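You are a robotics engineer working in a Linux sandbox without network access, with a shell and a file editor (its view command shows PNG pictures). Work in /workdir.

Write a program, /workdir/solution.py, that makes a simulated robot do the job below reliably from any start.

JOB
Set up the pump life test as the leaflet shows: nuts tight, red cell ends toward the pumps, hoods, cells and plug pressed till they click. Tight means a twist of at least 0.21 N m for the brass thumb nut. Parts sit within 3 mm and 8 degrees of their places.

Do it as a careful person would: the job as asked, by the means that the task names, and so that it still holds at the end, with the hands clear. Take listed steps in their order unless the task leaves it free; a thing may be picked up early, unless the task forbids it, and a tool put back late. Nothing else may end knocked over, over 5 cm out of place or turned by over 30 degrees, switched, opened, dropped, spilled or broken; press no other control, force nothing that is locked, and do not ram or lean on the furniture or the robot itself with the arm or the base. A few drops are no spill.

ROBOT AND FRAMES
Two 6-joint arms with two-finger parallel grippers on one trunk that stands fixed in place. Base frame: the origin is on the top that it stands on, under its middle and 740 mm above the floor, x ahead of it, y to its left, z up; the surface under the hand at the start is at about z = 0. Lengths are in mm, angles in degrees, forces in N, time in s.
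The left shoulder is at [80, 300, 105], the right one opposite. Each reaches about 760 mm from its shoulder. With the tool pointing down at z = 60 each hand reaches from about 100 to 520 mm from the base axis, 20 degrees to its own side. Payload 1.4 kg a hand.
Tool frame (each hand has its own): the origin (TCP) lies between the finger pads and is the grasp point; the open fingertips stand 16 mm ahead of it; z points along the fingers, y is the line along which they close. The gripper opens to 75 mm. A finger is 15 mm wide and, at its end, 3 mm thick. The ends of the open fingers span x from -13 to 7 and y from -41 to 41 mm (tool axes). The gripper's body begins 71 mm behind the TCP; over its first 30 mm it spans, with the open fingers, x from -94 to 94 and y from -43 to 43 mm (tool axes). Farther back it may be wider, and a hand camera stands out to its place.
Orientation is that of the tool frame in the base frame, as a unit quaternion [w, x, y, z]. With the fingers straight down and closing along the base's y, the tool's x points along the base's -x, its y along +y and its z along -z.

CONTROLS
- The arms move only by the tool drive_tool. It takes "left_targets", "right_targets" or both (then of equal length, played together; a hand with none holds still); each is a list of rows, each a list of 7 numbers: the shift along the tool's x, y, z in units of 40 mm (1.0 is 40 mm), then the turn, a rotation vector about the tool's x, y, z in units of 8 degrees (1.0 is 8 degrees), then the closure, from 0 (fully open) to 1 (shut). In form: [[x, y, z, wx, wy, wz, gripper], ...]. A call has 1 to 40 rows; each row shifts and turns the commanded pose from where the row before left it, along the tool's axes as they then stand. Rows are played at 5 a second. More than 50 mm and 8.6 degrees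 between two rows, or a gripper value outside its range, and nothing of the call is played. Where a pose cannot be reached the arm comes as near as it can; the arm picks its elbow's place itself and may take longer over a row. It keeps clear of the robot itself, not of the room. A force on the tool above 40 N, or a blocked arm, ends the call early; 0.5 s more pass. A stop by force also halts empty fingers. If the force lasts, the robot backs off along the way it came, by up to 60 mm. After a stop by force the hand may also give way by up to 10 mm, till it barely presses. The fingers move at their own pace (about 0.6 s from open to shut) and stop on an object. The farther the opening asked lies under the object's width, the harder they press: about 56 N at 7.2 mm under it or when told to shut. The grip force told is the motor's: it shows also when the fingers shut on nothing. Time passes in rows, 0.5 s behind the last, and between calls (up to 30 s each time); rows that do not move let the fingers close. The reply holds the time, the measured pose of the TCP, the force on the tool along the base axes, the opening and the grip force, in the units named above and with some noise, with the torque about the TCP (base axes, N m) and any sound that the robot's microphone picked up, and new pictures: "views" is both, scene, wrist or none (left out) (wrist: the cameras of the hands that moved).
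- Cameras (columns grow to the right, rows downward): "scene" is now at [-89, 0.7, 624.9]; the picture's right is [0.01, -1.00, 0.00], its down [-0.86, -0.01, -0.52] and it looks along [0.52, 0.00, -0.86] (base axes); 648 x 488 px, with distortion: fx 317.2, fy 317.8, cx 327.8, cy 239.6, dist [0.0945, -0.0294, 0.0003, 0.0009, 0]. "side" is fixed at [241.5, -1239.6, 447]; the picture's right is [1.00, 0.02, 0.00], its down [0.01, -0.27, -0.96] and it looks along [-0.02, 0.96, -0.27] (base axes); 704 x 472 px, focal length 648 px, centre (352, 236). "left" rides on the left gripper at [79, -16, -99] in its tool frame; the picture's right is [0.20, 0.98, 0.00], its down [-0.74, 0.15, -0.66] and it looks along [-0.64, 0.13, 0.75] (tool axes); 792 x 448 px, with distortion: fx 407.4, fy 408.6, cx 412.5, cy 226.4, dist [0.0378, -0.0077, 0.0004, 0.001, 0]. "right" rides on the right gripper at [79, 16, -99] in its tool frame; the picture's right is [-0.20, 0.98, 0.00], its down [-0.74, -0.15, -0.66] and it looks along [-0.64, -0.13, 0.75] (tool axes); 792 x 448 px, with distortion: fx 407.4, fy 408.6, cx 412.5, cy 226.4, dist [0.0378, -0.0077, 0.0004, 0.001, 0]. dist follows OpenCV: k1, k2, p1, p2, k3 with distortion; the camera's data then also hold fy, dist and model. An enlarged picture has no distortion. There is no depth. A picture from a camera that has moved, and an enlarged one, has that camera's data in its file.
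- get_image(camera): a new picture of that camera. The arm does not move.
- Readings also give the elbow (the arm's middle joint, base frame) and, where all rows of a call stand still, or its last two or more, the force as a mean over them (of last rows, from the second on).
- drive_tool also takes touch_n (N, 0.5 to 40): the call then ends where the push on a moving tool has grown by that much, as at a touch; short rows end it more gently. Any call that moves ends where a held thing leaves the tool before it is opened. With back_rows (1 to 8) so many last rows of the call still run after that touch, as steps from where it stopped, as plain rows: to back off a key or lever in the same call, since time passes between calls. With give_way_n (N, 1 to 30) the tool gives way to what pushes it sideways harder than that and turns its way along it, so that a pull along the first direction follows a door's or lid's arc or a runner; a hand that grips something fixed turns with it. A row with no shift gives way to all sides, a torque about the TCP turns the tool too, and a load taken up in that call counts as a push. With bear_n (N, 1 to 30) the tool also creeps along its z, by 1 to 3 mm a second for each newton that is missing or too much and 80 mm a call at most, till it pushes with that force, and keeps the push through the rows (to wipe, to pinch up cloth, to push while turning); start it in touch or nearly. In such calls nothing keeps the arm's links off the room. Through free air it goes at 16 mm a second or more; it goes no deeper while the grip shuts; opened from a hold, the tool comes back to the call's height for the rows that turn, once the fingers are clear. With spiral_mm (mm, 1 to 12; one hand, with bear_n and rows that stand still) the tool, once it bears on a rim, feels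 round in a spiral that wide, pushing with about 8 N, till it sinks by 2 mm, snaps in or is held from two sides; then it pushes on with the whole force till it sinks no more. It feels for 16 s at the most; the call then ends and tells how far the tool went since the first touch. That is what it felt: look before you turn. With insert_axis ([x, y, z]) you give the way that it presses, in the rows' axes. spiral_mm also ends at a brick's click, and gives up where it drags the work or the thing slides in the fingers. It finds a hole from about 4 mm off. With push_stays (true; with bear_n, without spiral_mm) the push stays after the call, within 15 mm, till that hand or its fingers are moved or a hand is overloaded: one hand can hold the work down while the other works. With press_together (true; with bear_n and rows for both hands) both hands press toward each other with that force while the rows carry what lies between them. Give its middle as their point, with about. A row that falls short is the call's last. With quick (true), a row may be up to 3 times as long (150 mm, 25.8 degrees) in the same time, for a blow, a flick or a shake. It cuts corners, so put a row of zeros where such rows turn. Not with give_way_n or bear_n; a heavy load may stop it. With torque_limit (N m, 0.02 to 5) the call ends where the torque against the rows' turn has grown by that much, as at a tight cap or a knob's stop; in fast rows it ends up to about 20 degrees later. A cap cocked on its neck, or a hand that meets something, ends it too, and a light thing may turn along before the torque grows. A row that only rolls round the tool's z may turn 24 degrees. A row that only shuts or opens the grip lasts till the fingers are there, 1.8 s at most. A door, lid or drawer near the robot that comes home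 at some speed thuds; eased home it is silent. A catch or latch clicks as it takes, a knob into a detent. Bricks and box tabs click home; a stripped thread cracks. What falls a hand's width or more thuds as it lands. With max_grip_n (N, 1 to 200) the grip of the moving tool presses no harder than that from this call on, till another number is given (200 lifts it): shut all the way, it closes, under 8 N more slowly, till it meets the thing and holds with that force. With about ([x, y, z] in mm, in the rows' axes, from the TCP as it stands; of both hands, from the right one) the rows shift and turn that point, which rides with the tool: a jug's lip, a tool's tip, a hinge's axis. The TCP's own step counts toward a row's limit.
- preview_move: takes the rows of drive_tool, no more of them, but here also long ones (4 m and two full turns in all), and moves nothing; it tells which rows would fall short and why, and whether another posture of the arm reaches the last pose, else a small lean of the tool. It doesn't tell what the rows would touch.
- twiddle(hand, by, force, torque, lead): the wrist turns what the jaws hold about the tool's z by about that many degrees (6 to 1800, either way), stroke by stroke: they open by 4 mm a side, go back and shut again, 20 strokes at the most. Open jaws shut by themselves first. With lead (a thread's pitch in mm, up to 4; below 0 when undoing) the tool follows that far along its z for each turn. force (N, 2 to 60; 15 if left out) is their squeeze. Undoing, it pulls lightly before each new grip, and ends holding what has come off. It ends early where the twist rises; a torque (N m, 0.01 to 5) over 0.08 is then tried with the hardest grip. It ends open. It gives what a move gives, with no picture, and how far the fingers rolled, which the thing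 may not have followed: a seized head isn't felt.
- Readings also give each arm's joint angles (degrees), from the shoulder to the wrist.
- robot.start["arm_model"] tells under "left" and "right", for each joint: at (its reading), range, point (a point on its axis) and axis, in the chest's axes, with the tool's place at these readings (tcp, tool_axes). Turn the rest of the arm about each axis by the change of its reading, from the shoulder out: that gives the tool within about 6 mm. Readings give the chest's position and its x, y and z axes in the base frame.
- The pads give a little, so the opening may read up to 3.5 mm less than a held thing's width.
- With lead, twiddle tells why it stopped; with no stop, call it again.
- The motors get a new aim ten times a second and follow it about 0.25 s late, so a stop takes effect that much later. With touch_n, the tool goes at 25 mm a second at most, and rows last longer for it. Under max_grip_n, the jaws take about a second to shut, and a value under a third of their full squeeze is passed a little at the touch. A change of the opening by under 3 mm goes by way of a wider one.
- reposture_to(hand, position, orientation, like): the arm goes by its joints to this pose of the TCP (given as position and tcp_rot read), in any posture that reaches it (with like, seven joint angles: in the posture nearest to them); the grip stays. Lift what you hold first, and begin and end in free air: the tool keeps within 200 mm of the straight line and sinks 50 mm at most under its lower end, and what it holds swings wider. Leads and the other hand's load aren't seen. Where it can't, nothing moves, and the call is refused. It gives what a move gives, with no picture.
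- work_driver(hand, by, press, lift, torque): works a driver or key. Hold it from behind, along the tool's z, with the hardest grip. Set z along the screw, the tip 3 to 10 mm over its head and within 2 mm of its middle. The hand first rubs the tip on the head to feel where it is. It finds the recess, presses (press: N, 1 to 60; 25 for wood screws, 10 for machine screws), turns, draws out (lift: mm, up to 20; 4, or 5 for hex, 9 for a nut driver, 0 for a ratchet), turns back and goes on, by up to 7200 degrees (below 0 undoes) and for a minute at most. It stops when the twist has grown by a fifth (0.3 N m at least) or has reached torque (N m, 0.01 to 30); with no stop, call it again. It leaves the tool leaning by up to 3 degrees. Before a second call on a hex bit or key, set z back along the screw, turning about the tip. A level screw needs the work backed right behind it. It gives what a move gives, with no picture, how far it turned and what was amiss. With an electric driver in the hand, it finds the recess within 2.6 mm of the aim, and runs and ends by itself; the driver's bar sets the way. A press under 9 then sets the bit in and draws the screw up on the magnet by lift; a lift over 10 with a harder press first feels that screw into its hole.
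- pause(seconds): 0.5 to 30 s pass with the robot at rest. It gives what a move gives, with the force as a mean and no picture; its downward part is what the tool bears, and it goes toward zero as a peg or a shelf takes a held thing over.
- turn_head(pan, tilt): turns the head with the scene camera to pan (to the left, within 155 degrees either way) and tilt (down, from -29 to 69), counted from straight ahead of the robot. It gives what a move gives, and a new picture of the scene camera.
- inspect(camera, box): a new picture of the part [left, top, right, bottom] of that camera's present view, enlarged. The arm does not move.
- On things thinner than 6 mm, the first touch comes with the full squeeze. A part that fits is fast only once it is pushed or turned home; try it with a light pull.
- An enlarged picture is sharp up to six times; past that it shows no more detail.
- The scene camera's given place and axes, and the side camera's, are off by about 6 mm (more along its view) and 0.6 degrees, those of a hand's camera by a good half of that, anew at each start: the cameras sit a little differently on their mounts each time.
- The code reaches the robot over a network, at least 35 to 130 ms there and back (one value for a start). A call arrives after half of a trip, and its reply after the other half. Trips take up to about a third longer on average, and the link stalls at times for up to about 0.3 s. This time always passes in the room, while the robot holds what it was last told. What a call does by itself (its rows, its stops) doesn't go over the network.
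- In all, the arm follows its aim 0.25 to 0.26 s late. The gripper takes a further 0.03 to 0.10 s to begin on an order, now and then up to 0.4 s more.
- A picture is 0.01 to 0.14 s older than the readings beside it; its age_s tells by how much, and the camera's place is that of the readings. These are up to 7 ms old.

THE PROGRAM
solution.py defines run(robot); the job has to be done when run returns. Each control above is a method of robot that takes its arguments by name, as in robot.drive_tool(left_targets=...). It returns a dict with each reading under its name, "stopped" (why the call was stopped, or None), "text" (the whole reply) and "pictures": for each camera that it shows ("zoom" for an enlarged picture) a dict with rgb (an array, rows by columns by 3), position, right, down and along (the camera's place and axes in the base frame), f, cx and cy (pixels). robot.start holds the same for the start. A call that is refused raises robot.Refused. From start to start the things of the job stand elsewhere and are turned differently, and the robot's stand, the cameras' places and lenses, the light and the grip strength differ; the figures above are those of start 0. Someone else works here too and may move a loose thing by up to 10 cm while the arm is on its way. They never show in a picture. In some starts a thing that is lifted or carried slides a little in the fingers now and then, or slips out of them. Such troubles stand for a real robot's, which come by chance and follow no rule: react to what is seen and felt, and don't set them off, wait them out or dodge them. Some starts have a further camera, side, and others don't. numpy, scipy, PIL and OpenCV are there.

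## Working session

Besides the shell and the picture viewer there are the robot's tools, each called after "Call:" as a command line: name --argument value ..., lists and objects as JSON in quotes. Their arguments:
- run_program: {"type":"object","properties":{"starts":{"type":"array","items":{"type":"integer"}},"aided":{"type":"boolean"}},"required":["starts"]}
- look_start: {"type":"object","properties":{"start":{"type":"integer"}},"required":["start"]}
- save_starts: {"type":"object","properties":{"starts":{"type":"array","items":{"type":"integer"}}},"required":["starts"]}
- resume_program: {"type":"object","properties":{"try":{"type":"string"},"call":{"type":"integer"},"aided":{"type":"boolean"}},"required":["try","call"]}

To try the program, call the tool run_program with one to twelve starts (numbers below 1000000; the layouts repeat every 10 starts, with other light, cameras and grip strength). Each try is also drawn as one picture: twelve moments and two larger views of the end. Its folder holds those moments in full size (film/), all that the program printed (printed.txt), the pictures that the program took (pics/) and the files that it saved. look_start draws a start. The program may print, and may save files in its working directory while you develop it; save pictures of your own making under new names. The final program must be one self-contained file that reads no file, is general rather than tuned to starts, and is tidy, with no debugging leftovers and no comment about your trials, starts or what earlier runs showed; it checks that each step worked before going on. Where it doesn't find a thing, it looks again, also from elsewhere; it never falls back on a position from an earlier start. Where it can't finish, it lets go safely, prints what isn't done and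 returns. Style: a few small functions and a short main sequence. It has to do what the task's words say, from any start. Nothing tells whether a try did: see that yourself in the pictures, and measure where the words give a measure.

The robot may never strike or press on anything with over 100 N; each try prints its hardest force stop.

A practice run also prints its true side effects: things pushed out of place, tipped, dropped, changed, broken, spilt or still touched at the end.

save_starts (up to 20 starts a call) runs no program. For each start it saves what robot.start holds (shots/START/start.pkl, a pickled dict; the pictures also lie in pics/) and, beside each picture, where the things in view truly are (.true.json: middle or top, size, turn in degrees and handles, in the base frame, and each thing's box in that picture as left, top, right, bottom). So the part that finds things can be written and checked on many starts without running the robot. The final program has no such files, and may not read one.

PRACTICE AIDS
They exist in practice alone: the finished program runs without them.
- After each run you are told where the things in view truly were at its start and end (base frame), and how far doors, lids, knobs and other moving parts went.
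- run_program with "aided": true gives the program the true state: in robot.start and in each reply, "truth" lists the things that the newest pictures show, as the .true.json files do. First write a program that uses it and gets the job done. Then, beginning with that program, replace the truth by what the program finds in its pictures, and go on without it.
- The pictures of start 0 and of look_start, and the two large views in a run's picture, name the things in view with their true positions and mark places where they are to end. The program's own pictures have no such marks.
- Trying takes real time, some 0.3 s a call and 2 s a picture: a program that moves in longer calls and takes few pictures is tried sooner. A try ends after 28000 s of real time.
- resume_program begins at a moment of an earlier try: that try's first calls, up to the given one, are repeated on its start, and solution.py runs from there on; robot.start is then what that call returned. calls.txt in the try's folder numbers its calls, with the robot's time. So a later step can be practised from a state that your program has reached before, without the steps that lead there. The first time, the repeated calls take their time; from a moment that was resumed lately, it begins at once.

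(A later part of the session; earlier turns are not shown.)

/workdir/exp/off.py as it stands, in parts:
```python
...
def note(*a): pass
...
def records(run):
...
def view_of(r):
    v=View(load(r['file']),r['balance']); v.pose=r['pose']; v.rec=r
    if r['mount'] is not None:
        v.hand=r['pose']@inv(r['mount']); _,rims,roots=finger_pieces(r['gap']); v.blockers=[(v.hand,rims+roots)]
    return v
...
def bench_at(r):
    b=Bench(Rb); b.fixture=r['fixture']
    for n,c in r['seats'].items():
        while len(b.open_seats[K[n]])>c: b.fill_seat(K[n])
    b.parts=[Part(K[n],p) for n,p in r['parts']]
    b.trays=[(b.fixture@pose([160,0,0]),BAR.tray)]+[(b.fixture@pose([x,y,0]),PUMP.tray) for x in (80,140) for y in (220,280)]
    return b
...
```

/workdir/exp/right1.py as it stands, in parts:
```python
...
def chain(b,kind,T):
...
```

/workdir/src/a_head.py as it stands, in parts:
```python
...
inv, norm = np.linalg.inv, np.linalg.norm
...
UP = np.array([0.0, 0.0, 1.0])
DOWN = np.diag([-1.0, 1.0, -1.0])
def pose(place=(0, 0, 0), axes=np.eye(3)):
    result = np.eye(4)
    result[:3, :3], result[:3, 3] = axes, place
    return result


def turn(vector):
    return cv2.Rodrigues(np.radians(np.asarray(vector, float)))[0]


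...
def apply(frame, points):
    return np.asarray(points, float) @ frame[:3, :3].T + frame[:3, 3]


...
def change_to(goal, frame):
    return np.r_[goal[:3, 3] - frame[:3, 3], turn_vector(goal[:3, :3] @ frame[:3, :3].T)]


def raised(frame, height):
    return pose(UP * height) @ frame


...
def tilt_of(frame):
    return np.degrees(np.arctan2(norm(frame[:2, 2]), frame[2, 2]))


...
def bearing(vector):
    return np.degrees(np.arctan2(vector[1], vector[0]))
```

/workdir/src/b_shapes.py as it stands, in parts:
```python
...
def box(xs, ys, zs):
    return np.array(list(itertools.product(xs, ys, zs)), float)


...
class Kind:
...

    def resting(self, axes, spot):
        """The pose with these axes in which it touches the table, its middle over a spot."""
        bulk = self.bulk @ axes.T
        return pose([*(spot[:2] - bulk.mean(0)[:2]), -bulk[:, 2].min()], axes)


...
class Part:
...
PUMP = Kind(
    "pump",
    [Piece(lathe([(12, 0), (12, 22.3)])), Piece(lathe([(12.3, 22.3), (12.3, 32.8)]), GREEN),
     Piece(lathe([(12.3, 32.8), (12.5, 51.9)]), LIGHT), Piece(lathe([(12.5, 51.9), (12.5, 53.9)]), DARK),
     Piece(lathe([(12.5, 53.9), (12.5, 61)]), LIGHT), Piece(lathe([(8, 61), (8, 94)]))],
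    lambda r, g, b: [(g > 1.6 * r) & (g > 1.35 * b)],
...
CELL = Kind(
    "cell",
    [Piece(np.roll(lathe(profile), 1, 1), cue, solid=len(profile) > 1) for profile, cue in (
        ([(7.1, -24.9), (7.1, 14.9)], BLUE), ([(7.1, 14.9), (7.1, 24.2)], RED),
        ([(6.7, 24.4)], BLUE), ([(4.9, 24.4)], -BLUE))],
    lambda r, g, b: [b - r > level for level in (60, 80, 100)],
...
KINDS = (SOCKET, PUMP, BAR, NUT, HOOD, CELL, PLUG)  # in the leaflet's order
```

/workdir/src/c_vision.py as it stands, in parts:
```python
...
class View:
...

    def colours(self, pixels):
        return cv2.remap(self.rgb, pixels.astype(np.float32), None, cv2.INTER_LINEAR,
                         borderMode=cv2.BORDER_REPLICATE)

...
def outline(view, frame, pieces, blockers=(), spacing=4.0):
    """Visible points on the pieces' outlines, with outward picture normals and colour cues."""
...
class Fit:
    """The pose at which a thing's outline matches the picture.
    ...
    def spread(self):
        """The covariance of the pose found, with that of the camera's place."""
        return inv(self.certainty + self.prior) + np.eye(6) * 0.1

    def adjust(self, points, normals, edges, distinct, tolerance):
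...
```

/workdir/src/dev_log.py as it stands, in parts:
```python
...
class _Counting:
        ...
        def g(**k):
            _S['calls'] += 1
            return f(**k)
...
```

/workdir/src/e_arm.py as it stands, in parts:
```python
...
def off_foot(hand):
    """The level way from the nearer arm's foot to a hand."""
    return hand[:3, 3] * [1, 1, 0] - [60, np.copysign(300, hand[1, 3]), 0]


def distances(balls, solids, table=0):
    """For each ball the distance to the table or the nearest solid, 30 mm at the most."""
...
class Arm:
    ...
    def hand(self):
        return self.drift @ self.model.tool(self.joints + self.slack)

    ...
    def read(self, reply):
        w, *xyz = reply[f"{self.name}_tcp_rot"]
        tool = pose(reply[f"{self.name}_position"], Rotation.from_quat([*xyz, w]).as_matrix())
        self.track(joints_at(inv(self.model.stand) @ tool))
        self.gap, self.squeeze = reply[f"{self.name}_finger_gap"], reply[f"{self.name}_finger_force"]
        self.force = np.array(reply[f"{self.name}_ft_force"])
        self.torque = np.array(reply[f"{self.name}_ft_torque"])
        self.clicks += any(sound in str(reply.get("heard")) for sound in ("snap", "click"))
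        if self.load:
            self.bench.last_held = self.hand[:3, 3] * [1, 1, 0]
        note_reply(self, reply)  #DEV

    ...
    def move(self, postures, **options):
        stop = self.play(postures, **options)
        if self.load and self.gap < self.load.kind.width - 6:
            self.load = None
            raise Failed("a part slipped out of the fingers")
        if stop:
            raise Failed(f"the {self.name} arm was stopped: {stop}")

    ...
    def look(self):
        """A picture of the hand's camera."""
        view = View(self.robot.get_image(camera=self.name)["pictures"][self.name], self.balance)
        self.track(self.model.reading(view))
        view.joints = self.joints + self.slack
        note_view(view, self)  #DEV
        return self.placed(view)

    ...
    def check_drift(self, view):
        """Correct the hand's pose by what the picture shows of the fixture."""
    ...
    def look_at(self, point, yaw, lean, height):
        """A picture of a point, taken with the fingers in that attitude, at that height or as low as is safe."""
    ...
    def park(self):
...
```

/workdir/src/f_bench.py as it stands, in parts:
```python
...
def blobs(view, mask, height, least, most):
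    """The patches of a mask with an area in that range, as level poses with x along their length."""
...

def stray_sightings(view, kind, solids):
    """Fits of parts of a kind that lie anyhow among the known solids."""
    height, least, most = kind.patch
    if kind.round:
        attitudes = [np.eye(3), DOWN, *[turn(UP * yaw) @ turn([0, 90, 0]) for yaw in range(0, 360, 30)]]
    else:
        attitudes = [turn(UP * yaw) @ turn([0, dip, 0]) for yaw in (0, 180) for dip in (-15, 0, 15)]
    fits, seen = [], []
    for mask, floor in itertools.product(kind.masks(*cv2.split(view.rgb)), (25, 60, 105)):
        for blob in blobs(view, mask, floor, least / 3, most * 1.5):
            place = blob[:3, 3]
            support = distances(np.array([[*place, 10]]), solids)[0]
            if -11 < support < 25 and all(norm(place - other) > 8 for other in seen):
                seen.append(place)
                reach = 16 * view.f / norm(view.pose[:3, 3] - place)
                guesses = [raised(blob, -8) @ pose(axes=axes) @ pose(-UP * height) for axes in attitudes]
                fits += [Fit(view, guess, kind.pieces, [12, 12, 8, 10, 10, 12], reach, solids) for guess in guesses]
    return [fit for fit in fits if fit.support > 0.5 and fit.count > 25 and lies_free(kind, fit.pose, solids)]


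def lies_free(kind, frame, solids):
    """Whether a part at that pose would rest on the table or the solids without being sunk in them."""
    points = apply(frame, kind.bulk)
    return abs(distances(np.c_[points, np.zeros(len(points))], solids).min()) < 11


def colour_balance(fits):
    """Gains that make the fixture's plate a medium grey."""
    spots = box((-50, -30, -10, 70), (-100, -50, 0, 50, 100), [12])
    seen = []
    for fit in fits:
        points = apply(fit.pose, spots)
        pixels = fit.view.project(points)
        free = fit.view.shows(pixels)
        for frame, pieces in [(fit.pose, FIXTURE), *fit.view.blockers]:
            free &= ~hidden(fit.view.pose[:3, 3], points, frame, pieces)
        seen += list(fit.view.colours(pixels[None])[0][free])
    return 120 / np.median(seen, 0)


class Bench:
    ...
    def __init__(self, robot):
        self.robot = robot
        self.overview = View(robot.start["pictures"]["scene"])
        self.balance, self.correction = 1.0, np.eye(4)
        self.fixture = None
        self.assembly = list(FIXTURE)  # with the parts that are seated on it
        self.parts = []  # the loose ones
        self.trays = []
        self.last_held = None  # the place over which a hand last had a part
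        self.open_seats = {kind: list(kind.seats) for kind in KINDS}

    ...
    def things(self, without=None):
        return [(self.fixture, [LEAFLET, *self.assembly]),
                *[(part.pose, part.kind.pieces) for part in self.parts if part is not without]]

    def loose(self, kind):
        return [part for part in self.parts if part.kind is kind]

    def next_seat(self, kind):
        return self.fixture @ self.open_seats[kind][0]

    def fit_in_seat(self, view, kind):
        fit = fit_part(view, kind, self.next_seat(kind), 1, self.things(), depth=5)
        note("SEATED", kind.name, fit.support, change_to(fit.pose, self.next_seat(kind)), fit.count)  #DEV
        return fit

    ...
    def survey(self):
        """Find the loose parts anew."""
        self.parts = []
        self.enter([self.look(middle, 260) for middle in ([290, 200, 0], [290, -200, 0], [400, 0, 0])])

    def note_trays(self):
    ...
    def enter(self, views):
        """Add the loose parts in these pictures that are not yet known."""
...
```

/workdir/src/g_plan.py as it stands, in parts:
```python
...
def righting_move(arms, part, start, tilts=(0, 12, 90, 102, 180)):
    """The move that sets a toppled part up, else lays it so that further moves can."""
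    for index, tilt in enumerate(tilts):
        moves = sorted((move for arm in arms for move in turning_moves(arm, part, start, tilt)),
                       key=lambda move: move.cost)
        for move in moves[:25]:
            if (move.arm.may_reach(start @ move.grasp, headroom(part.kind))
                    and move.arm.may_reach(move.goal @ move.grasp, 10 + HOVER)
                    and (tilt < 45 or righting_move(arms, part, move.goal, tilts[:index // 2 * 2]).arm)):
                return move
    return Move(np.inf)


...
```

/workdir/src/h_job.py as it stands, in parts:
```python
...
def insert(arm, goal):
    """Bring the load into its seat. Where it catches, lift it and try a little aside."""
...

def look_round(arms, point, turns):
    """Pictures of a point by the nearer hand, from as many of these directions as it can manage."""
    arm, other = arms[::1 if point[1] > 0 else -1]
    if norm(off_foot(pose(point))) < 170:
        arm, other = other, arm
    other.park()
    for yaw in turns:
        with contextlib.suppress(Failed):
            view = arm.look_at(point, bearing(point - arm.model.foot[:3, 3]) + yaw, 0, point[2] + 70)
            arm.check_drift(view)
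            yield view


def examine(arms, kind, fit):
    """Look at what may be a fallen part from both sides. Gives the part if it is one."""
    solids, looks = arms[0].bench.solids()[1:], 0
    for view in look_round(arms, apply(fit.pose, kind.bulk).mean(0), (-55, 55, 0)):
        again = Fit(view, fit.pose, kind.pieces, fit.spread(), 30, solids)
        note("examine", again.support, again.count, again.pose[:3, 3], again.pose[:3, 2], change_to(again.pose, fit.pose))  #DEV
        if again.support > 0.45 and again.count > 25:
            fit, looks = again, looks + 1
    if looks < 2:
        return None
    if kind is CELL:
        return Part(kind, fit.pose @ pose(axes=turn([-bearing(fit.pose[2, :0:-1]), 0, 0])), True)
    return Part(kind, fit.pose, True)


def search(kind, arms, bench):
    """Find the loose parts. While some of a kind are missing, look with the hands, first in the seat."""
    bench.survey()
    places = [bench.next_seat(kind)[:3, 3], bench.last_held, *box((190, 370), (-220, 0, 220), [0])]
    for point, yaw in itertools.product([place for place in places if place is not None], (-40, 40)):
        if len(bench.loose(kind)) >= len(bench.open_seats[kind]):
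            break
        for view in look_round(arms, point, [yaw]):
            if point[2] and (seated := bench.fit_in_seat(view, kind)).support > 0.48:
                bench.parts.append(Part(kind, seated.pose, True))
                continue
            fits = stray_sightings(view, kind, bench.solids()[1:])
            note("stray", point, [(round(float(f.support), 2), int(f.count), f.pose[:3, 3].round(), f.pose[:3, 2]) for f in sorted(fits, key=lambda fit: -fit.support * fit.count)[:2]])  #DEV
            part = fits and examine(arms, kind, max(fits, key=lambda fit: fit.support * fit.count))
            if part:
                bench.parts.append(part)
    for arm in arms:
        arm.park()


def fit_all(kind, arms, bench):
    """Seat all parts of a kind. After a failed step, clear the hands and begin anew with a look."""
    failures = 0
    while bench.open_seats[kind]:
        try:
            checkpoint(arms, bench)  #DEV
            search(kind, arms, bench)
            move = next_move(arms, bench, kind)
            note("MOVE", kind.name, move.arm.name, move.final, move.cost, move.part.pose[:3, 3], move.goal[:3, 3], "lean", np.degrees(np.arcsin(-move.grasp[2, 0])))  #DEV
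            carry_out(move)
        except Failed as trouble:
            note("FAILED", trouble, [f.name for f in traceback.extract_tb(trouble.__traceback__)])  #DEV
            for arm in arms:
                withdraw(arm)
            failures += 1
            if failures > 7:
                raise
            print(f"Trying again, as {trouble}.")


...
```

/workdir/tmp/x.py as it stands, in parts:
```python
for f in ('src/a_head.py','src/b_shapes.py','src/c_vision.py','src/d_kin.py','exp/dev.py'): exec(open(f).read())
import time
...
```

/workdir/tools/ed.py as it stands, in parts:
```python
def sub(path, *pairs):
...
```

```bash
cd /workdir && cat tools/ed.py && cat > /tmp/e1.py <<'E'
import sys; sys.path.insert(0,'tools')
from ed import sub
sub('src/c_vision.py',
'''        """The covariance of the pose found, with that of the camera's place."""
        return inv(self.certainty + self.prior) + np.eye(6) * 0.1
''','''        """The covariance of the pose found, with that of the camera's place and of the range."""
        ray = np.r_[self.pose[:3, 3] - self.view.pose[:3, 3], 0, 0, 0]
        return inv(self.certainty + self.prior) + np.eye(6) * 0.1 + np.outer(ray, ray) * (norm(ray) / 4e4) ** 2
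''')
sub('src/f_bench.py',
('def stray_sightings','def lies_free'),
'''def stray_sightings(view, kind, solids, known):
    """Fits of parts of a kind that lie anyhow among the solids, but for those at the known poses."""
    height, least, most = kind.patch
    if kind.round:
        attitudes = [np.eye(3), DOWN, *[turn(UP * yaw) @ turn([0, 90, 0]) for yaw in range(0, 360, 30)]]
    else:
        attitudes = [turn(UP * yaw) @ turn([0, dip, 0]) for yaw in (0, 180) for dip in (-15, 0, 15)]
    fits, seen = [], []
    for mask, floor in itertools.product(kind.masks(*cv2.split(view.rgb)), (20, 60, 105)):
        for blob in blobs(view, mask, floor, least / 3, most * 1.5):
            place = blob[:3, 3]
            support = distances(np.array([[*place, 10]]), solids)[0]
            if -16 < support < 25 and all(norm(place - other) > 8 for other in seen):
                seen.append(place)
                reach = 16 * view.f / norm(view.pose[:3, 3] - place)
                guesses = [raised(blob, -5) @ pose(axes=axes) @ pose(-UP * height) for axes in attitudes]
                fits += [Fit(view, guess, kind.pieces, [12, 12, 8, 10, 10, 12], reach, solids) for guess in guesses]
    fits = [fit for fit in fits if fit.support > 0.6 and fit.count > 20 and lies_free(kind, fit.pose, solids, 12)
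            and all(view.apart(kind.middle(fit.pose), kind.middle(frame)) > 7 for frame in known)]
    return sorted(fits, key=lambda fit: -fit.support ** 2 * fit.count)


''',
('def lies_free','def colour_balance'),
'''def lies_free(kind, frame, solids, tolerance):
    """Whether a part at that pose would rest on the table or the solids without being sunk in them."""
    points = apply(frame, kind.bulk)
    return abs(distances(np.c_[points, np.zeros(len(points))], solids).min()) < tolerance


''',
'''    def next_seat(self, kind):''','''    def known(self, kind):
        """The poses of the seated and the loose parts of a kind."""
        filled = kind.seats[:len(kind.seats) - len(self.open_seats[kind])]
        return [self.fixture @ seat for seat in filled] + [part.pose for part in self.loose(kind)]

    def lacks(self, kind):
        return len(self.loose(kind)) < len(self.open_seats[kind])

    def next_seat(self, kind):''',
'''        """Find the loose parts anew."""
        self.parts = []
        self.enter([self.look(middle, 260) for middle in ([290, 200, 0], [290, -200, 0], [400, 0, 0])])
''','''        """Find the upright loose parts anew. Gives the pictures."""
        views = [self.look(middle, 260) for middle in ([400, 0, 0], [290, 200, 0], [290, -200, 0])]
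        self.parts = []
        self.enter(views)
        return views
''',
"self.last_held = None  # the place","self.last_held = []  # the place")
sub('src/e_arm.py',"self.bench.last_held = self.hand[:3, 3] * [1, 1, 0]","self.bench.last_held = [self.hand[:3, 3] * [1, 1, 0]]")
sub('src/c_vision.py','''    def colours(self, pixels):''','''    def apart(self, first, second):
        """How far a point lies off the line of sight to another."""
        sight = first - self.pose[:3, 3]
        return norm(np.cross(sight, second - first)) / norm(sight)

    def colours(self, pixels):''')
sub('src/b_shapes.py','''    def resting(self, axes, spot):''','''    def middle(self, frame):
        return apply(frame, self.bulk.mean(0))

    def resting(self, axes, spot):''')
sub('src/g_plan.py','''                    and (tilt < 45 or righting_move(arms, part, move.goal, tilts[:index // 2 * 2]).arm)):''',
'''                    and (tilt < max(45, tilt_of(start) - 45)
                         or righting_move(arms, part, move.goal, tilts[:index // 2 * 2]).arm)):''')
sub('src/h_job.py',
('def examine','def fit_all'),
'''def examine(arms, kind, fit):
    """Look at what may be a fallen part from both sides, and note it if it is one."""
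    bench, looks = arms[0].bench, 0
    solids = bench.trays + bench.things()
    for view in look_round(arms, kind.middle(fit.pose), (-55, 0, 55)):
        again = Fit(view, fit.pose, kind.pieces, fit.spread(), 30, solids)
        note("examine", again.support, again.count, again.pose[:3, 3], again.pose[:3, 2], change_to(again.pose, fit.pose))  #DEV
        if again.support > 0.5 and again.count > 25:
            fit, looks = again, looks + 1
    if looks > 1 and lies_free(kind, fit.pose, solids, 7):
        roll = -bearing(fit.pose[2, :0:-1]) if kind is CELL else 0
        bench.parts.append(Part(kind, fit.pose @ pose(axes=turn([roll, 0, 0])), stray=True))


def search(kind, arms, bench):
    """Find the loose parts. While one of a kind is missing, look in its seat, then all over for a fallen one."""
    overviews = bench.survey()
    if not bench.lacks(kind):
        return
    fits = [bench.fit_in_seat(view, kind) for view in look_round(arms, bench.next_seat(kind)[:3, 3], (-20, 20))]
    if fits and min(fit.support for fit in fits) > 0.45:
        bench.parts.append(Part(kind, fits[0].pose, stray=True))
    places = [*bench.last_held, *box((190, 370), (-220, 0, 220), [0])]
    views = itertools.chain(overviews, (view for place in places for view in look_round(arms, place, (-40, 40))))
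    examined = []
    while bench.lacks(kind) and (view := next(views, None)):
        for fit in stray_sightings(view, kind, bench.trays + bench.things(), bench.known(kind)):
            middle = kind.middle(fit.pose)
            if bench.lacks(kind) and len(examined) < 10 and all(norm(middle - other) > 12 for other in examined):
                note("stray", fit.support, fit.count, middle, fit.pose[:3, 2])  #DEV
                examined.append(middle)
                examine(arms, kind, fit)
    for arm in arms:
        arm.park()


''',
('def look_round','def examine'),
'''def look_round(arms, point, turns):
    """Pictures of a point by the nearer hand, from as many of these directions as it can manage."""
    arm, other = arms[::1 if point[1] > 0 else -1]
    if norm(off_foot(pose(point))) < 170:
        arm, other = other, arm
    for yaw in turns:
        other.park()
        with contextlib.suppress(Failed):
            view = arm.look_at(point, bearing(point - arm.model.foot[:3, 3]) + yaw, 0, point[2] + 70)
            arm.check_drift(view)
            yield view


''')
E
python3 /tmp/e1.py && cat > exp/stray3.py <<'E'
exec(open('/workdir/exp/off.py').read())
import time
for s,lo,hi in ((220,299,336),(222,383,420)):
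    rs=[r for r in records(f'runs/017_start{s}') if lo<=r['call']<=hi]; b=bench_at(rs[-1])
    for k in KINDS if s==220 else [PUMP]:
        print('==',s,k.name)
        for r in rs:
            v=view_of(r); t=time.time(); fits=stray_sightings(v,k,b.trays+b.things(),b.known(k)); u=[]
            for f in fits:
                if all(norm(k.middle(f.pose)-k.middle(g.pose))>12 for g in u): u.append(f)
            if u or time.time()-t>10: print(r['call'],r['name'],'%.0fs'%(time.time()-t),len(u),*['| %.2f %d %s %.0f'%(f.support,f.count,k.middle(f.pose).round(),tilt_of(f.pose)) for f in u[:3]],flush=True)
E
timeout 570 python3 exp/stray3.py
```

```text
def sub(path, *pairs):
    path='/workdir/src/'+path; s=open(path).read()
    for a,b in zip(pairs[::2],pairs[1::2]):
        if isinstance(a,tuple):
            assert s.count(a[0])==1,(path,a[0],s.count(a[0])); i=s.index(a[0]); j=s.index(a[1],i+1) if a[1] else len(s); s=s[:i]+b+s[j:]
        else:
            assert s.count(a)==1,(path,a,s.count(a)); s=s.replace(a,b)
    open(path,'w').write(s)Traceback (most recent call last):
  File "/tmp/e1.py", line 3, in <module>
    sub('src/c_vision.py',
    ~~~^^^^^^^^^^^^^^^^^^^
    '''        """The covariance of the pose found, with that of the camera's place."""
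    ^^^^^^^^^^^^^^^^^^^^^^^^^^^^^^^^^^^^^^^^^^^^^^^^^^^^^^^^^^^^^^^^^^^^^^^^^^^^^^^^^^^
    ...<3 lines>...
            return inv(self.certainty + self.prior) + np.eye(6) * 0.1 + np.outer(ray, ray) * (norm(ray) / 4e4) ** 2
            ^^^^^^^^^^^^^^^^^^^^^^^^^^^^^^^^^^^^^^^^^^^^^^^^^^^^^^^^^^^^^^^^^^^^^^^^^^^^^^^^^^^^^^^^^^^^^^^^^^^^^^^
    ''')
    ^^^^
  File "/workdir/tools/ed.py", line 2, in sub
    path='/workdir/src/'+path; s=open(path).read()
                                 ~~~~^^^^^^
FileNotFoundError: [Errno 2] No such file or directory: '/workdir/src/src/c_vision.py'
python3.13: can't open file '/workdir/exp/stray3.py': [Errno 2] No such file or directory
```

```bash
cd /workdir && sed -i "s#sub('src/#sub('#" /tmp/e1.py && python3 /tmp/e1.py && cat > exp/stray3.py <<'E'
exec(open('/workdir/exp/off.py').read())
import time
for s,lo,hi in ((220,299,336),(222,383,420)):
    rs=[r for r in records(f'runs/017_start{s}') if lo<=r['call']<=hi]; b=bench_at(rs[-1])
    for k in KINDS if s==220 else [PUMP]:
        print('==',s,k.name)
        for r in rs:
            v=view_of(r); t=time.time(); fits=stray_sightings(v,k,b.trays+b.things(),b.known(k)); u=[]
            for f in fits:
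                if all(norm(k.middle(f.pose)-k.middle(g.pose))>12 for g in u): u.append(f)
            if u or time.time()-t>10: print(r['call'],r['name'],'%.0fs'%(time.time()-t),len(u),*['| %.2f %d %s %.0f'%(f.support,f.count,k.middle(f.pose).round(),tilt_of(f.pose)) for f in u[:3]],flush=True)
E
timeout 570 python3 exp/stray3.py
```

```text
== 220 socket
299 zoom 28s 11 | 0.97 28 [284.  75.  17.] 97 | 0.93 25 [282.  25.  21.] 92 | 0.86 28 [282. -75.  20.] 83
300 zoom 32s 10 | 0.93 25 [282. -79.  21.] 98 | 0.83 29 [284.  75.  19.] 97 | 0.89 25 [281.  25.  21.] 93
301 zoom 34s 11 | 0.87 29 [280.  25.  12.] 92 | 0.77 37 [261.  19.  54.] 87 | 0.90 27 [282. -79.  20.] 98
304 right 20s 1 | 0.63 32 [280. -34.  23.] 72
309 right 8s 1 | 0.61 20 [ 259. -130.    8.] 5
314 left 24s 7 | 1.00 27 [-21. -52.  14.] 91 | 0.62 33 [ 23. -25.  13.] 87 | 0.66 27 [350. 108.  70.] 92
319 left 12s 1 | 0.66 23 [358. 146.  57.] 83
324 right 20s 0
329 left 22s 1 | 0.62 33 [330.  73.  53.] 90
334 left 18s 5 | 0.78 21 [ 466. -104.   19.] 94 | 0.61 31 [538. 168.  44.] 16 | 0.60 30 [475. 188. 100.] 93
== 220 pump
299 zoom 3s 5 | 0.91 49 [408.  97.  19.] 88 | 0.90 43 [382.  93.  51.] 93 | 0.75 40 [350.  89.  88.] 100
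301 zoom 4s 5 | 0.94 63 [408.  97.  18.] 89 | 0.85 50 [384.  93.  49.] 93 | 0.79 26 [398. 134.  19.] 87
314 left 1s 3 | 0.92 58 [406.  98.  18.] 91 | 0.69 47 [377. 102.  40.] 100 | 0.60 42 [363. 105.  55.] 99
319 left 1s 1 | 0.63 24 [400. 137.  14.] 92
329 left 3s 3 | 0.90 73 [410.  97.  18.] 89 | 0.93 62 [406. 135.   8.] 91 | 0.65 58 [399.  98.  33.] 100
334 left 3s 2 | 0.95 38 [410. 100.  17.] 90 | 0.64 28 [359. 135.  97.] 88
== 220 bar
304 right 1s 1 | 0.64 39 [472.  50.  17.] 2
314 left 0s 1 | 0.74 78 [471.  48.  19.] 1
324 right 0s 1 | 0.81 114 [473.  52.  17.] 0
334 left 0s 1 | 0.61 68 [469. -51.  20.] 0
== 220 nut
== 220 hood
299 zoom 24s 11 | 1.00 22 [370. -83.  32.] 4 | 0.69 43 [340.  92. 106.] 88 | 0.68 38 [300. 397.  13.] 99
300 zoom 28s 4 | 0.88 21 [380.  98.  56.] 87 | 0.77 26 [342.  92. 103.] 86 | 0.60 30 [245.  46.  37.] 6
301 zoom 29s 5 | 0.88 22 [370. -83.  32.] 4 | 0.66 30 [377.  98.  59.] 87 | 0.64 28 [362. -81.  43.] 105
304 right 22s 2 | 0.66 29 [ 570. -109.  109.] 88 | 0.65 24 [328. 116.  95.] 84
309 right 19s 3 | 0.82 20 [381. -58.  39.] 3 | 0.67 24 [364. -69.  59.] 100 | 0.60 21 [258. 104.  21.] 95
314 left 20s 1 | 0.84 42 [ 285. -192.   21.] 179
319 left 18s 3 | 0.67 22 [392. 131.  13.] 96 | 0.67 21 [238. -28.  13.] 94 | 0.68 21 [ 171. -171.   18.] 90
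324 right 32s 2 | 0.86 24 [363. -61.  35.] 2 | 0.78 21 [369.   6.  16.] 97
329 left 42s 9 | 0.88 23 [ 325. -128.   15.] 91 | 0.60 46 [403. 102.  21.] 82 | 0.77 27 [370.  92.  15.] 92
334 left 28s 6 | 0.81 25 [469. 217.  31.] 4 | 0.82 23 [409. 113.  17.] 80 | 0.67 25 [579. 109. 106.] 90
== 220 cell
== 220 plug
304 right 4s 1 | 0.82 23 [289. -80.  48.] 101
== 222 pump
383 zoom 2s 1 | 0.90 36 [415. 205.  15.] 91
385 zoom 2s 1 | 0.93 42 [414. 204.  17.] 91
388 left 5s 1 | 0.94 62 [413. 203.  19.] 90
418 left 2s 2 | 0.93 57 [412. 202.  19.] 88 | 0.66 47 [412. 241.  13.] 91
```

```bash
cd /workdir && cat > /tmp/e2.py <<'E'
import sys; sys.path.insert(0,'tools')
from ed import sub
sub('f_bench.py',
('def lies_free','def colour_balance'),
'''def lies_free(kind, frame, solids, gap):
    """Whether a part at that pose would be within a gap of the table or the solids, and not sunk in them."""
    points = apply(frame, np.r_[kind.bulk, (kind.bulk + kind.bulk.mean(0)) / 2])
    return -3.5 < distances(np.c_[points, np.zeros(len(points))], solids).min() < gap


''',
'''    fits = [fit for fit in fits if fit.support > 0.6 and fit.count > 20 and lies_free(kind, fit.pose, solids, 12)
''','''    fits = [fit for fit in fits if fit.support > 0.6 and lies_free(kind, fit.pose, solids, 12)
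            and fit.count > max(20, 0.45 * len(outline(view, fit.pose, kind.pieces)[0]))
''')
sub('h_job.py',
('''        for fit in stray_sightings(view''','''    for arm in arms:
        arm.park()


def fit_all'''),
'''        limit = len(examined) + 3
        for fit in stray_sightings(view, kind, bench.trays + bench.things(), bench.known(kind)):
            middle = kind.middle(fit.pose)
            if bench.lacks(kind) and len(examined) < limit and all(norm(middle - other) > 12 for other in examined):
                note("stray", fit.support, fit.count, middle, fit.pose[:3, 2])  #DEV
                examined.append(middle)
                examine(arms, kind, fit)
''',
'lies_free(kind, fit.pose, solids, 7)','lies_free(kind, fit.pose, solids, 9)')
E
python3 /tmp/e2.py && sed -i 's/for k in KINDS if s==220/for k in (SOCKET,PUMP,HOOD) if s==220/; s/(220,299,336)/(220,301,319)/' exp/stray3.py && timeout 570 python3 exp/stray3.py; python3 tools/build.py runs/017_start220:298
```

```text
== 220 socket
301 zoom 32s 6 | 0.77 37 [261.  19.  54.] 87 | 0.65 31 [238.  68.  54.] 96 | 0.61 31 [238. -23.  54.] 87
304 right 19s 0
314 left 23s 4 | 1.00 27 [-21. -52.  14.] 91 | 0.68 22 [  5. -37.  17.] 91 | 0.62 20 [40.  1. 15.] 83
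319 left 11s 1 | 0.66 23 [358. 146.  57.] 83
== 220 pump
301 zoom 4s 4 | 0.94 63 [408.  97.  18.] 89 | 0.85 50 [384.  93.  49.] 93 | 0.79 26 [398. 134.  19.] 87
314 left 1s 2 | 0.92 58 [406.  98.  18.] 91 | 0.69 47 [377. 102.  40.] 100
319 left 1s 1 | 0.63 24 [400. 137.  14.] 92
== 220 hood
301 zoom 40s 1 | 0.66 30 [377.  98.  59.] 87
304 right 29s 2 | 0.66 29 [ 570. -109.  109.] 88 | 0.65 24 [328. 116.  95.] 84
309 right 25s 0
314 left 27s 0
319 left 22s 0
== 222 pump
383 zoom 2s 1 | 0.90 36 [415. 205.  15.] 91
385 zoom 2s 1 | 0.93 42 [414. 204.  17.] 91
388 left 6s 1 | 0.94 62 [413. 203.  19.] 90
418 left 2s 2 | 0.93 57 [412. 202.  19.] 88 | 0.66 47 [412. 241.  13.] 91
1707 lines
```

Call:
resume_program --try "017_start220" --call 298

```text
start 220: the program ran to its end; ended at 1968 s after 1052 calls; force stops 0; side effects: none; picture: runs/018_start220/film.png
truly, at the start (base frame, mm): clamp bar middle [470.0, -3.0, 20.0], turned -89.0 degrees; contact socket middle [166.0, 268.0, 13.0], turned -88.0 degrees; green-banded pump middle [390.0, 275.0, 55.0], turned -90.0 degrees; contact socket middle [151.0, 137.0, 13.0], turned -119.0 degrees; green-banded pump middle [450.0, 275.0, 55.0], turned -20.0 degrees; contact socket middle [300.0, 299.0, 13.0], turned -96.0 degrees; green-banded pump middle [390.0, 215.0, 55.0], turned 50.0 degrees; contact socket middle [294.0, 186.0, 13.0], turned -80.0 degrees; green-banded pump middle [450.0, 215.0, 55.0], turned 120.0 degrees; blue battery cell middle [450.0, -198.0, 13.0], turned -90.0 degrees; mist hood middle [119.0, -139.0, 25.0], turned -59.0 degrees; blue battery cell middle [450.0, -244.0, 13.0], turned 90.0 degrees; mist hood middle [174.0, -175.0, 25.0], turned -73.0 degrees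; blue battery cell middle [450.0, -290.0, 13.0], turned 90.0 degrees; mist hood middle [288.0, -196.0, 25.0], turned -112.0 degrees; blue battery cell middle [450.0, -336.0, 13.0], turned -90.0 degrees
truly, at the end (base frame, mm): clamp bar middle [350.0, -6.0, 86.0], turned -90.0 degrees; contact socket middle [350.0, 70.0, 25.0], turned 165.0 degrees; green-banded pump middle [351.0, -81.0, 65.0], turned -134.0 degrees; contact socket middle [350.0, 20.0, 25.0], turned -134.0 degrees; green-banded pump middle [349.0, 20.0, 65.0], turned -92.0 degrees; contact socket middle [350.0, -81.0, 25.0], turned -173.0 degrees; green-banded pump middle [349.0, -30.0, 65.0], turned 31.0 degrees; contact socket middle [350.0, -30.0, 25.0], turned -109.0 degrees; green-banded pump middle [350.0, 69.0, 65.0], turned 65.0 degrees; blue battery cell middle [274.0, 20.0, 22.0], turned -90.0 degrees; mist hood middle [350.0, 69.0, 111.0], turned -39.0 degrees; blue battery cell middle [274.0, -80.0, 23.0], turned -90.0 degrees; mist hood middle [350.0, -81.0, 111.0], turned -44.0 degrees; blue battery cell middle [274.0, -30.0, 22.0], turned -90.0 degrees; mist hood middle [350.0, 19.0, 111.0], turned -97.0 degrees; blue battery cell middle [274.0, 70.0, 22.0], turned -90.0 degrees
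Trying again, as the right arm was stopped: right hand out of reach, approached as far as the arm can.
Trying again, as the right arm was stopped: right hand out of reach, approached as far as the arm can.
Trying again, as the right arm was stopped: right hand out of reach, approached as far as the arm can.
While withdrawing, the left arm was stopped: left hand out of reach, approached as far as the arm can.
Trying again, as the left arm was stopped: left hand out of reach, approached as far as the arm can.
Trying again, as the hood is no longer where it was.
The pump life test is set up.
```

```bash
cd /workdir && grep -E "stray|examine|MOVE|FAILED|SEATED|refind|gripped|DIP|PRESSED|REPLY|hold pump|CRASH" runs/018_start220/log.txt | cut -c1-230 | head -90
```

```text
[304 460s 265r] SEATED pump 0.05 [-0.01  0.29  1.56 -0.    0.    0.  ] 5.24
[307 463s 268r] SEATED pump 0.09 [-0.68  0.63  1.44 -0.   -0.    0.  ] 11.79
[307 463s 270r] stray 0.93 62.0 [408.48  96.65  18.4 ] [ 0.26 -0.96  0.02]
[312 481s 279r] examine 0.9 93.0 [400.43 142.81  11.81] [ 0.27 -0.96  0.03] [ 4.15  1.15 -5.52  0.89 -4.48  0.77]
[315 484s 281r] examine 0.95 91.0 [400.39 142.52  12.1 ] [ 0.27 -0.96  0.03] [-0.03 -0.28  0.29 -0.47  1.86 -0.34]
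[318 487s 283r] examine 0.92 93.76 [400.07 142.51  12.93] [ 0.27 -0.96  0.03] [-0.32 -0.01  0.83  0.09  0.16  0.01]
[321 494s 287r] MOVE pump right False 12.03 [400.07 142.51  12.93] [128.4  100.15   2.49] lean -50.51
[324 504s 292r] refind pump 0.88 106.0 moved [ 0.57 -2.61 -0.2   0.97  0.25  0.37] z 12.73
[330 515s 297r] gripped pump 23.2 33.5 [ 0.11  0.12  0.66 -0.23 -0.25  0.06]
[334 525s 304r] hold pump 0 [ 0.57 -0.81 -0.14  1.74 -0.25] [ 0.6  -1.18 -0.14  2.03 -0.44] [ 0.6  -1.16 -0.05  2.04 -0.4 ]
[336 528s 306r] PRESSED pump True 5 [ 0.55 -0.04 -0.46 -0.27 -0.54  0.04]
[347 548s 319r] SEATED pump 0.08 [ 0.38 -0.97  3.54  0.    0.    0.  ] 9.29
[350 552s 321r] SEATED pump 0.12 [ 0.85 -0.37  1.26  0.    0.    0.  ] 15.8
[355 570s 334r] stray 0.89 84.84 [119.75  48.43  15.52] [ 0.01 -1.   -0.01]
[358 574s 336r] examine 0.92 95.54 [118.38  92.56  14.23] [ 0.01 -1.    0.  ] [-0.93 -2.51 -1.85 -0.98  2.92  0.05]
[361 577s 338r] examine 0.91 93.64 [117.11  91.35  12.1 ] [ 0.01 -1.    0.02] [-1.27 -1.21 -2.13 -0.83 -0.39 -0.09]
[364 580s 340r] examine 0.87 108.0 [116.88  90.76  11.76] [ 0.01 -1.    0.03] [-0.22 -0.59 -0.34 -0.39  0.46 -0.15]
[367 587s 344r] MOVE pump right True 4.97 [116.88  90.76  11.76] [348.14 -27.48  18.  ] lean -42.52
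[370 596s 348r] refind pump 0.88 93.0 moved [-0.65  1.14  0.98  1.26  0.03  0.54] z 12.74
[374 603s 351r] gripped pump 23.2 37.0 [-0.69 -0.75  0.02 -0.14  0.08 -0.06]
[378 612s 358r] hold pump 0 [ 0.53  0.08  0.11 -0.41 -0.77] [ 0.52  0.12  0.11 -0.44 -0.76] [ 0.52  0.06  0.17 -0.49 -0.84]
[381 617s 361r] DIP pump 0 5.75 [-0.31 -1.39 14.25 -0.68  0.73 -0.11]
[383 621s 366r] PRESSED pump True 5 [-1.35 -0.62 -0.86  0.35  0.64 -0.22]
[387 625s 370r] SEATED pump 0.53 [-1.19 -0.74  1.73  0.    0.   -0.  ] 43.13
[392 636s 380r] MOVE pump left True 1.4 [449.86 277.19   8.  ] [348.38  22.52  18.  ] lean 22.0
[395 644s 385r] refind pump 0.89 108.0 moved [-1.13  1.17  0.    0.    0.    1.34] z 8.62
[400 652s 391r] gripped pump 23.8 33.9 [-0.54  0.53 -0.17  0.01  0.2   0.02]
[404 660s 397r] hold pump 0 [ 0.92 -0.03  0.08 -0.06  0.33] [ 0.92  0.07  0.06 -0.34  0.24] [0.91 0.26 0.09 0.23 1.08]
[406 664s 399r] DIP pump 0 5.61 [-0.98  0.58 14.39  0.7   0.61 -0.09]
[408 667s 401r] PRESSED pump True 5 [-0.94  0.43 -1.4   0.14  0.07 -0.09]
[412 671s 404r] SEATED pump 0.87 [-0.68 -0.14  0.26 -0.   -0.   -0.  ] 106.0
[417 679s 410r] MOVE pump left True 1.32 [449.51 217.17   8.  ] [348.63  72.52  18.  ] lean 22.0
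[420 687s 414r] refind pump 0.87 103.0 moved [-1.21  0.03  0.   -0.    0.   -0.3 ] z 8.8
[423 692s 417r] gripped pump 23.8 37.5 [-0.36  0.81 -0.39 -0.03  0.32  0.26]
[427 699s 421r] hold pump 0 [ 0.9  -0.12  0.16 -0.08  0.34] [ 0.9   0.    0.11 -0.49  0.18] [ 0.91  0.15  0.12 -0.07  0.83]
[430 705s 425r] DIP pump 0 5.83 [-0.77  0.25 14.17  0.43  0.46 -0.16]
[432 708s 427r] PRESSED pump True 5 [-0.66  0.31 -0.38  0.16  0.11 -0.07]
[436 712s 430r] SEATED pump 0.87 [-0.37  0.23  0.56  0.   -0.   -0.  ] 116.0
[441 720s 436r] MOVE bar left True 3.8 [469.23  -1.38  14.  ] [348.26  -2.48  80.  ] lean 22.0
[445 732s 441r] refind bar 0.94 742.24 moved [-0.19 -0.28  0.1  -0.02 -0.03 -0.1 ] z 14.45
[453 746s 447r] gripped bar 41.6 33.6 [-0.16 -0.2  -0.34  0.09  0.21 -0.01]
[464 765s 459r] DIP bar 0 1.27 [ 0.32  0.02 23.73  0.3   0.01  0.1 ]
[470 775s 466r] DIP bar 1 -7.25 [ 0.82 -1.27 32.25 -0.96 -0.76  0.04]
[479 786s 475r] DIP bar 2 0.18 [-0.09 -1.06 24.82  0.03 -0.04 -0.1 ]
[486 797s 482r] DIP bar 3 0.76 [ 0.24  0.45 24.24  0.29 -0.11 -0.04]
[495 809s 490r] DIP bar 4 0.52 [-1.22 -0.15 24.48  0.06 -0.07 -0.05]
[502 820s 498r] DIP bar 5 -0.38 [ 1.39 -0.81 25.38 -0.15 -0.17  0.13]
[515 840s 512r] DIP bar 6 0.61 [-0.19  1.14 24.39  0.07 -0.06  0.09]
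[519 846s 516r] DIP bar 7 0.03 [-0.59 -0.77 24.97  0.07 -0.22 -0.04]
[528 857s 525r] DIP bar 8 -7.4 [ 1.98 -0.54 32.4  -0.58 -0.53  0.13]
[534 866s 531r] DIP bar 9 2.49 [-1.15  0.04 22.51 -0.02  0.13 -0.11]
[536 869s 534r] PRESSED bar True 5 [-0.37  0.44  1.08  0.05 -0.04 -0.05]
[540 872s 537r] SEATED bar 0.94 [-0.05  0.33  1.66  0.09 -0.01  0.05] 638.82
[566 881s 552r] MOVE nut right False 4.99 [ 290.22 -350.77    0.  ] [150.   0.   0.] lean -0.0
[569 893s 555r] refind nut 0.69 53.8 moved [ 0.07 -0.76 -0.    0.    0.    0.24] z -2.3
[572 897s 557r] gripped nut 27.0 37.6 [0.31 0.32 0.14 0.18 0.21 0.12]
[578 908s 566r] PRESSED nut True 5 [ 1.39  1.64 -2.42  0.48 -0.32 -0.05]
[586 919s 574r] MOVE nut left True 3.0 [150.26  -0.67   0.  ] [348.86 121.52  87.  ] lean -0.0
[589 928s 578r] refind nut 0.91 71.81 moved [ 0.1  -0.84 -0.    0.    0.    0.18] z -0.49
[593 934s 581r] gripped nut 27.0 37.5 [ 0.31 -1.    0.3  -0.05 -0.03  0.12]
[601 949s 592r] DIP nut 0 6.08 [-0.35 -0.13 11.92  1.07  0.65 -0.14]
[603 951s 594r] PRESSED nut True 5 [ 0.25 -1.28 -1.26  0.38  0.07 -0.2 ]
[665 1093s 701r]    REPLY {'stopped': 'stopped in row 14 (left hand): the held thing left the tool; the commanded pose is now the measured one', 'stopped in row 14 (left hand)': 'the held thing left the tool; the commanded pose is
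[678 1110s 712r] SEATED nut 0.57 [ 0.34  0.68 -1.12 -0.    0.    0.  ] 38.47
[684 1116s 719r] MOVE nut right True 3.43 [ 138.94 -241.03    0.  ] [ 347.66 -126.48   87.  ] lean -0.0
[688 1125s 723r] refind nut 0.66 52.03 moved [-0.03  0.05 -0.    0.    0.   -0.18] z -2.42
[690 1127s 723r]    REPLY {'right hand out of reach, approached as far as the arm can': "row 2 (row 2: the arm would meet the robot's body; short by 4.0 mm and 2.0 degrees)"} F [ 1.6 -0.4  1.2] M [0.02 0.03 0.06] gap 43.9
[690 1127s 723r] FAILED the right arm was stopped: right hand out of reach, approached as far as the arm can ['fit_all', 'carry_out', 'take', 'grip', 'settle', 'swing_out', 'move']
[705 1136s 738r] MOVE nut right True 5.47 [ 138.91 -241.06    0.  ] [ 347.66 -126.48   87.  ] lean -0.0
[708 1148s 740r]    REPLY {'right hand out of reach, approached as far as the arm can': "row 2 (row 2: the arm would meet the robot's body; short by 3.0 mm and 2.0 degrees)"} F [0.2 0.2 0.2] M [ 0.   -0.01  0.02] gap 43.9
[708 1148s 740r] FAILED the right arm was stopped: right hand out of reach, approached as far as the arm can ['fit_all', 'carry_out', 'take', 'reach', 'swing_out', 'move']
[723 1157s 754r] MOVE nut right True 7.5 [ 138.92 -241.07    0.  ] [ 347.66 -126.48   87.  ] lean -0.0
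[726 1169s 757r]    REPLY {'right hand out of reach, approached as far as the arm can': "row 2 (row 2: the arm would meet the robot's body; short by 4.0 mm and 3.0 degrees)"} F [ 1.8 -1.2  0. ] M [0.06 0.03 0.08] gap 43.9
[726 1169s 757r] FAILED the right arm was stopped: right hand out of reach, approached as far as the arm can ['fit_all', 'carry_out', 'take', 'reach', 'swing_out', 'move']
[743 1178s 772r] MOVE nut right True 9.38 [ 138.95 -241.12    0.  ] [ 347.66 -126.48   87.  ] lean -0.0
[746 1190s 776r] refind nut 0.69 52.75 moved [ 0.11 -0.4  -0.    0.    0.    0.12] z -1.74
[752 1200s 781r] gripped nut 26.6 37.8 [ 0.48 -0.72  0.6  -0.53  0.47  0.22]
[763 1220s 795r] DIP nut 0 6.62 [-0.56 -0.23 11.38 -0.45  1.35  0.02]
[765 1223s 797r] PRESSED nut True 5 [-0.12  0.24  0.64  0.18  0.06 -0.01]
[838 1376s 907r] SEATED nut 0.66 [-0.12  0.43 -0.05  0.   -0.   -0.  ] 46.0
[850 1384s 915r] MOVE hood left True 1.61 [ 116.7  -135.23    0.  ] [348.63  72.52  87.  ] lean 22.0
[853 1395s 919r] refind hood 0.84 105.46 moved [ 0.72 -0.99  0.02  0.01  0.   -0.53] z 1.51
[858 1404s 923r] gripped hood 27.7 33.9 [-0.34  0.07  0.42  0.24  0.01 -0.05]
[860 1407s 926r]    REPLY {'left hand out of reach, approached as far as the arm can': 'row 3 (row 3: the arm would meet the other arm; short by 30.0 mm and 0.0 degrees)'} F [-0.4 -0.6 -1.7] M [-0.01 -0.02 -0.03] gap 27.7
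[860 1407s 926r] FAILED the left arm was stopped: left hand out of reach, approached as far as the arm can ['fit_all', 'carry_out', 'seat', 'insert', 'line_up', 'reach', 'travel', 'move']
[861 1408s 926r]    REPLY {'left hand out of reach, approached as far as the arm can': 'row 1 (row 1: the arm would meet the other arm; short by 8.0 mm and 0.0 degrees)'} F [ 0.   0.1 -1. ] M [-0.01 -0.03 -0.01] gap 27.7
[861 1408s 926r] FAILED withdraw the left arm was stopped: left hand out of reach, approached as far as the arm can
[867 1418s 934r] PRESSED hood True 5 [-2.23  1.14 -0.58  0.14  0.52  0.15]
[882 1428s 943r] MOVE hood left True 1.06 [267.57 225.25   0.  ] [348.63  72.52  87.  ] lean 22.0
[885 1437s 946r] refind hood 0.03 4.16 moved [-1.25 -8.58 12.    0.    0.    0.05] z 21.43
```

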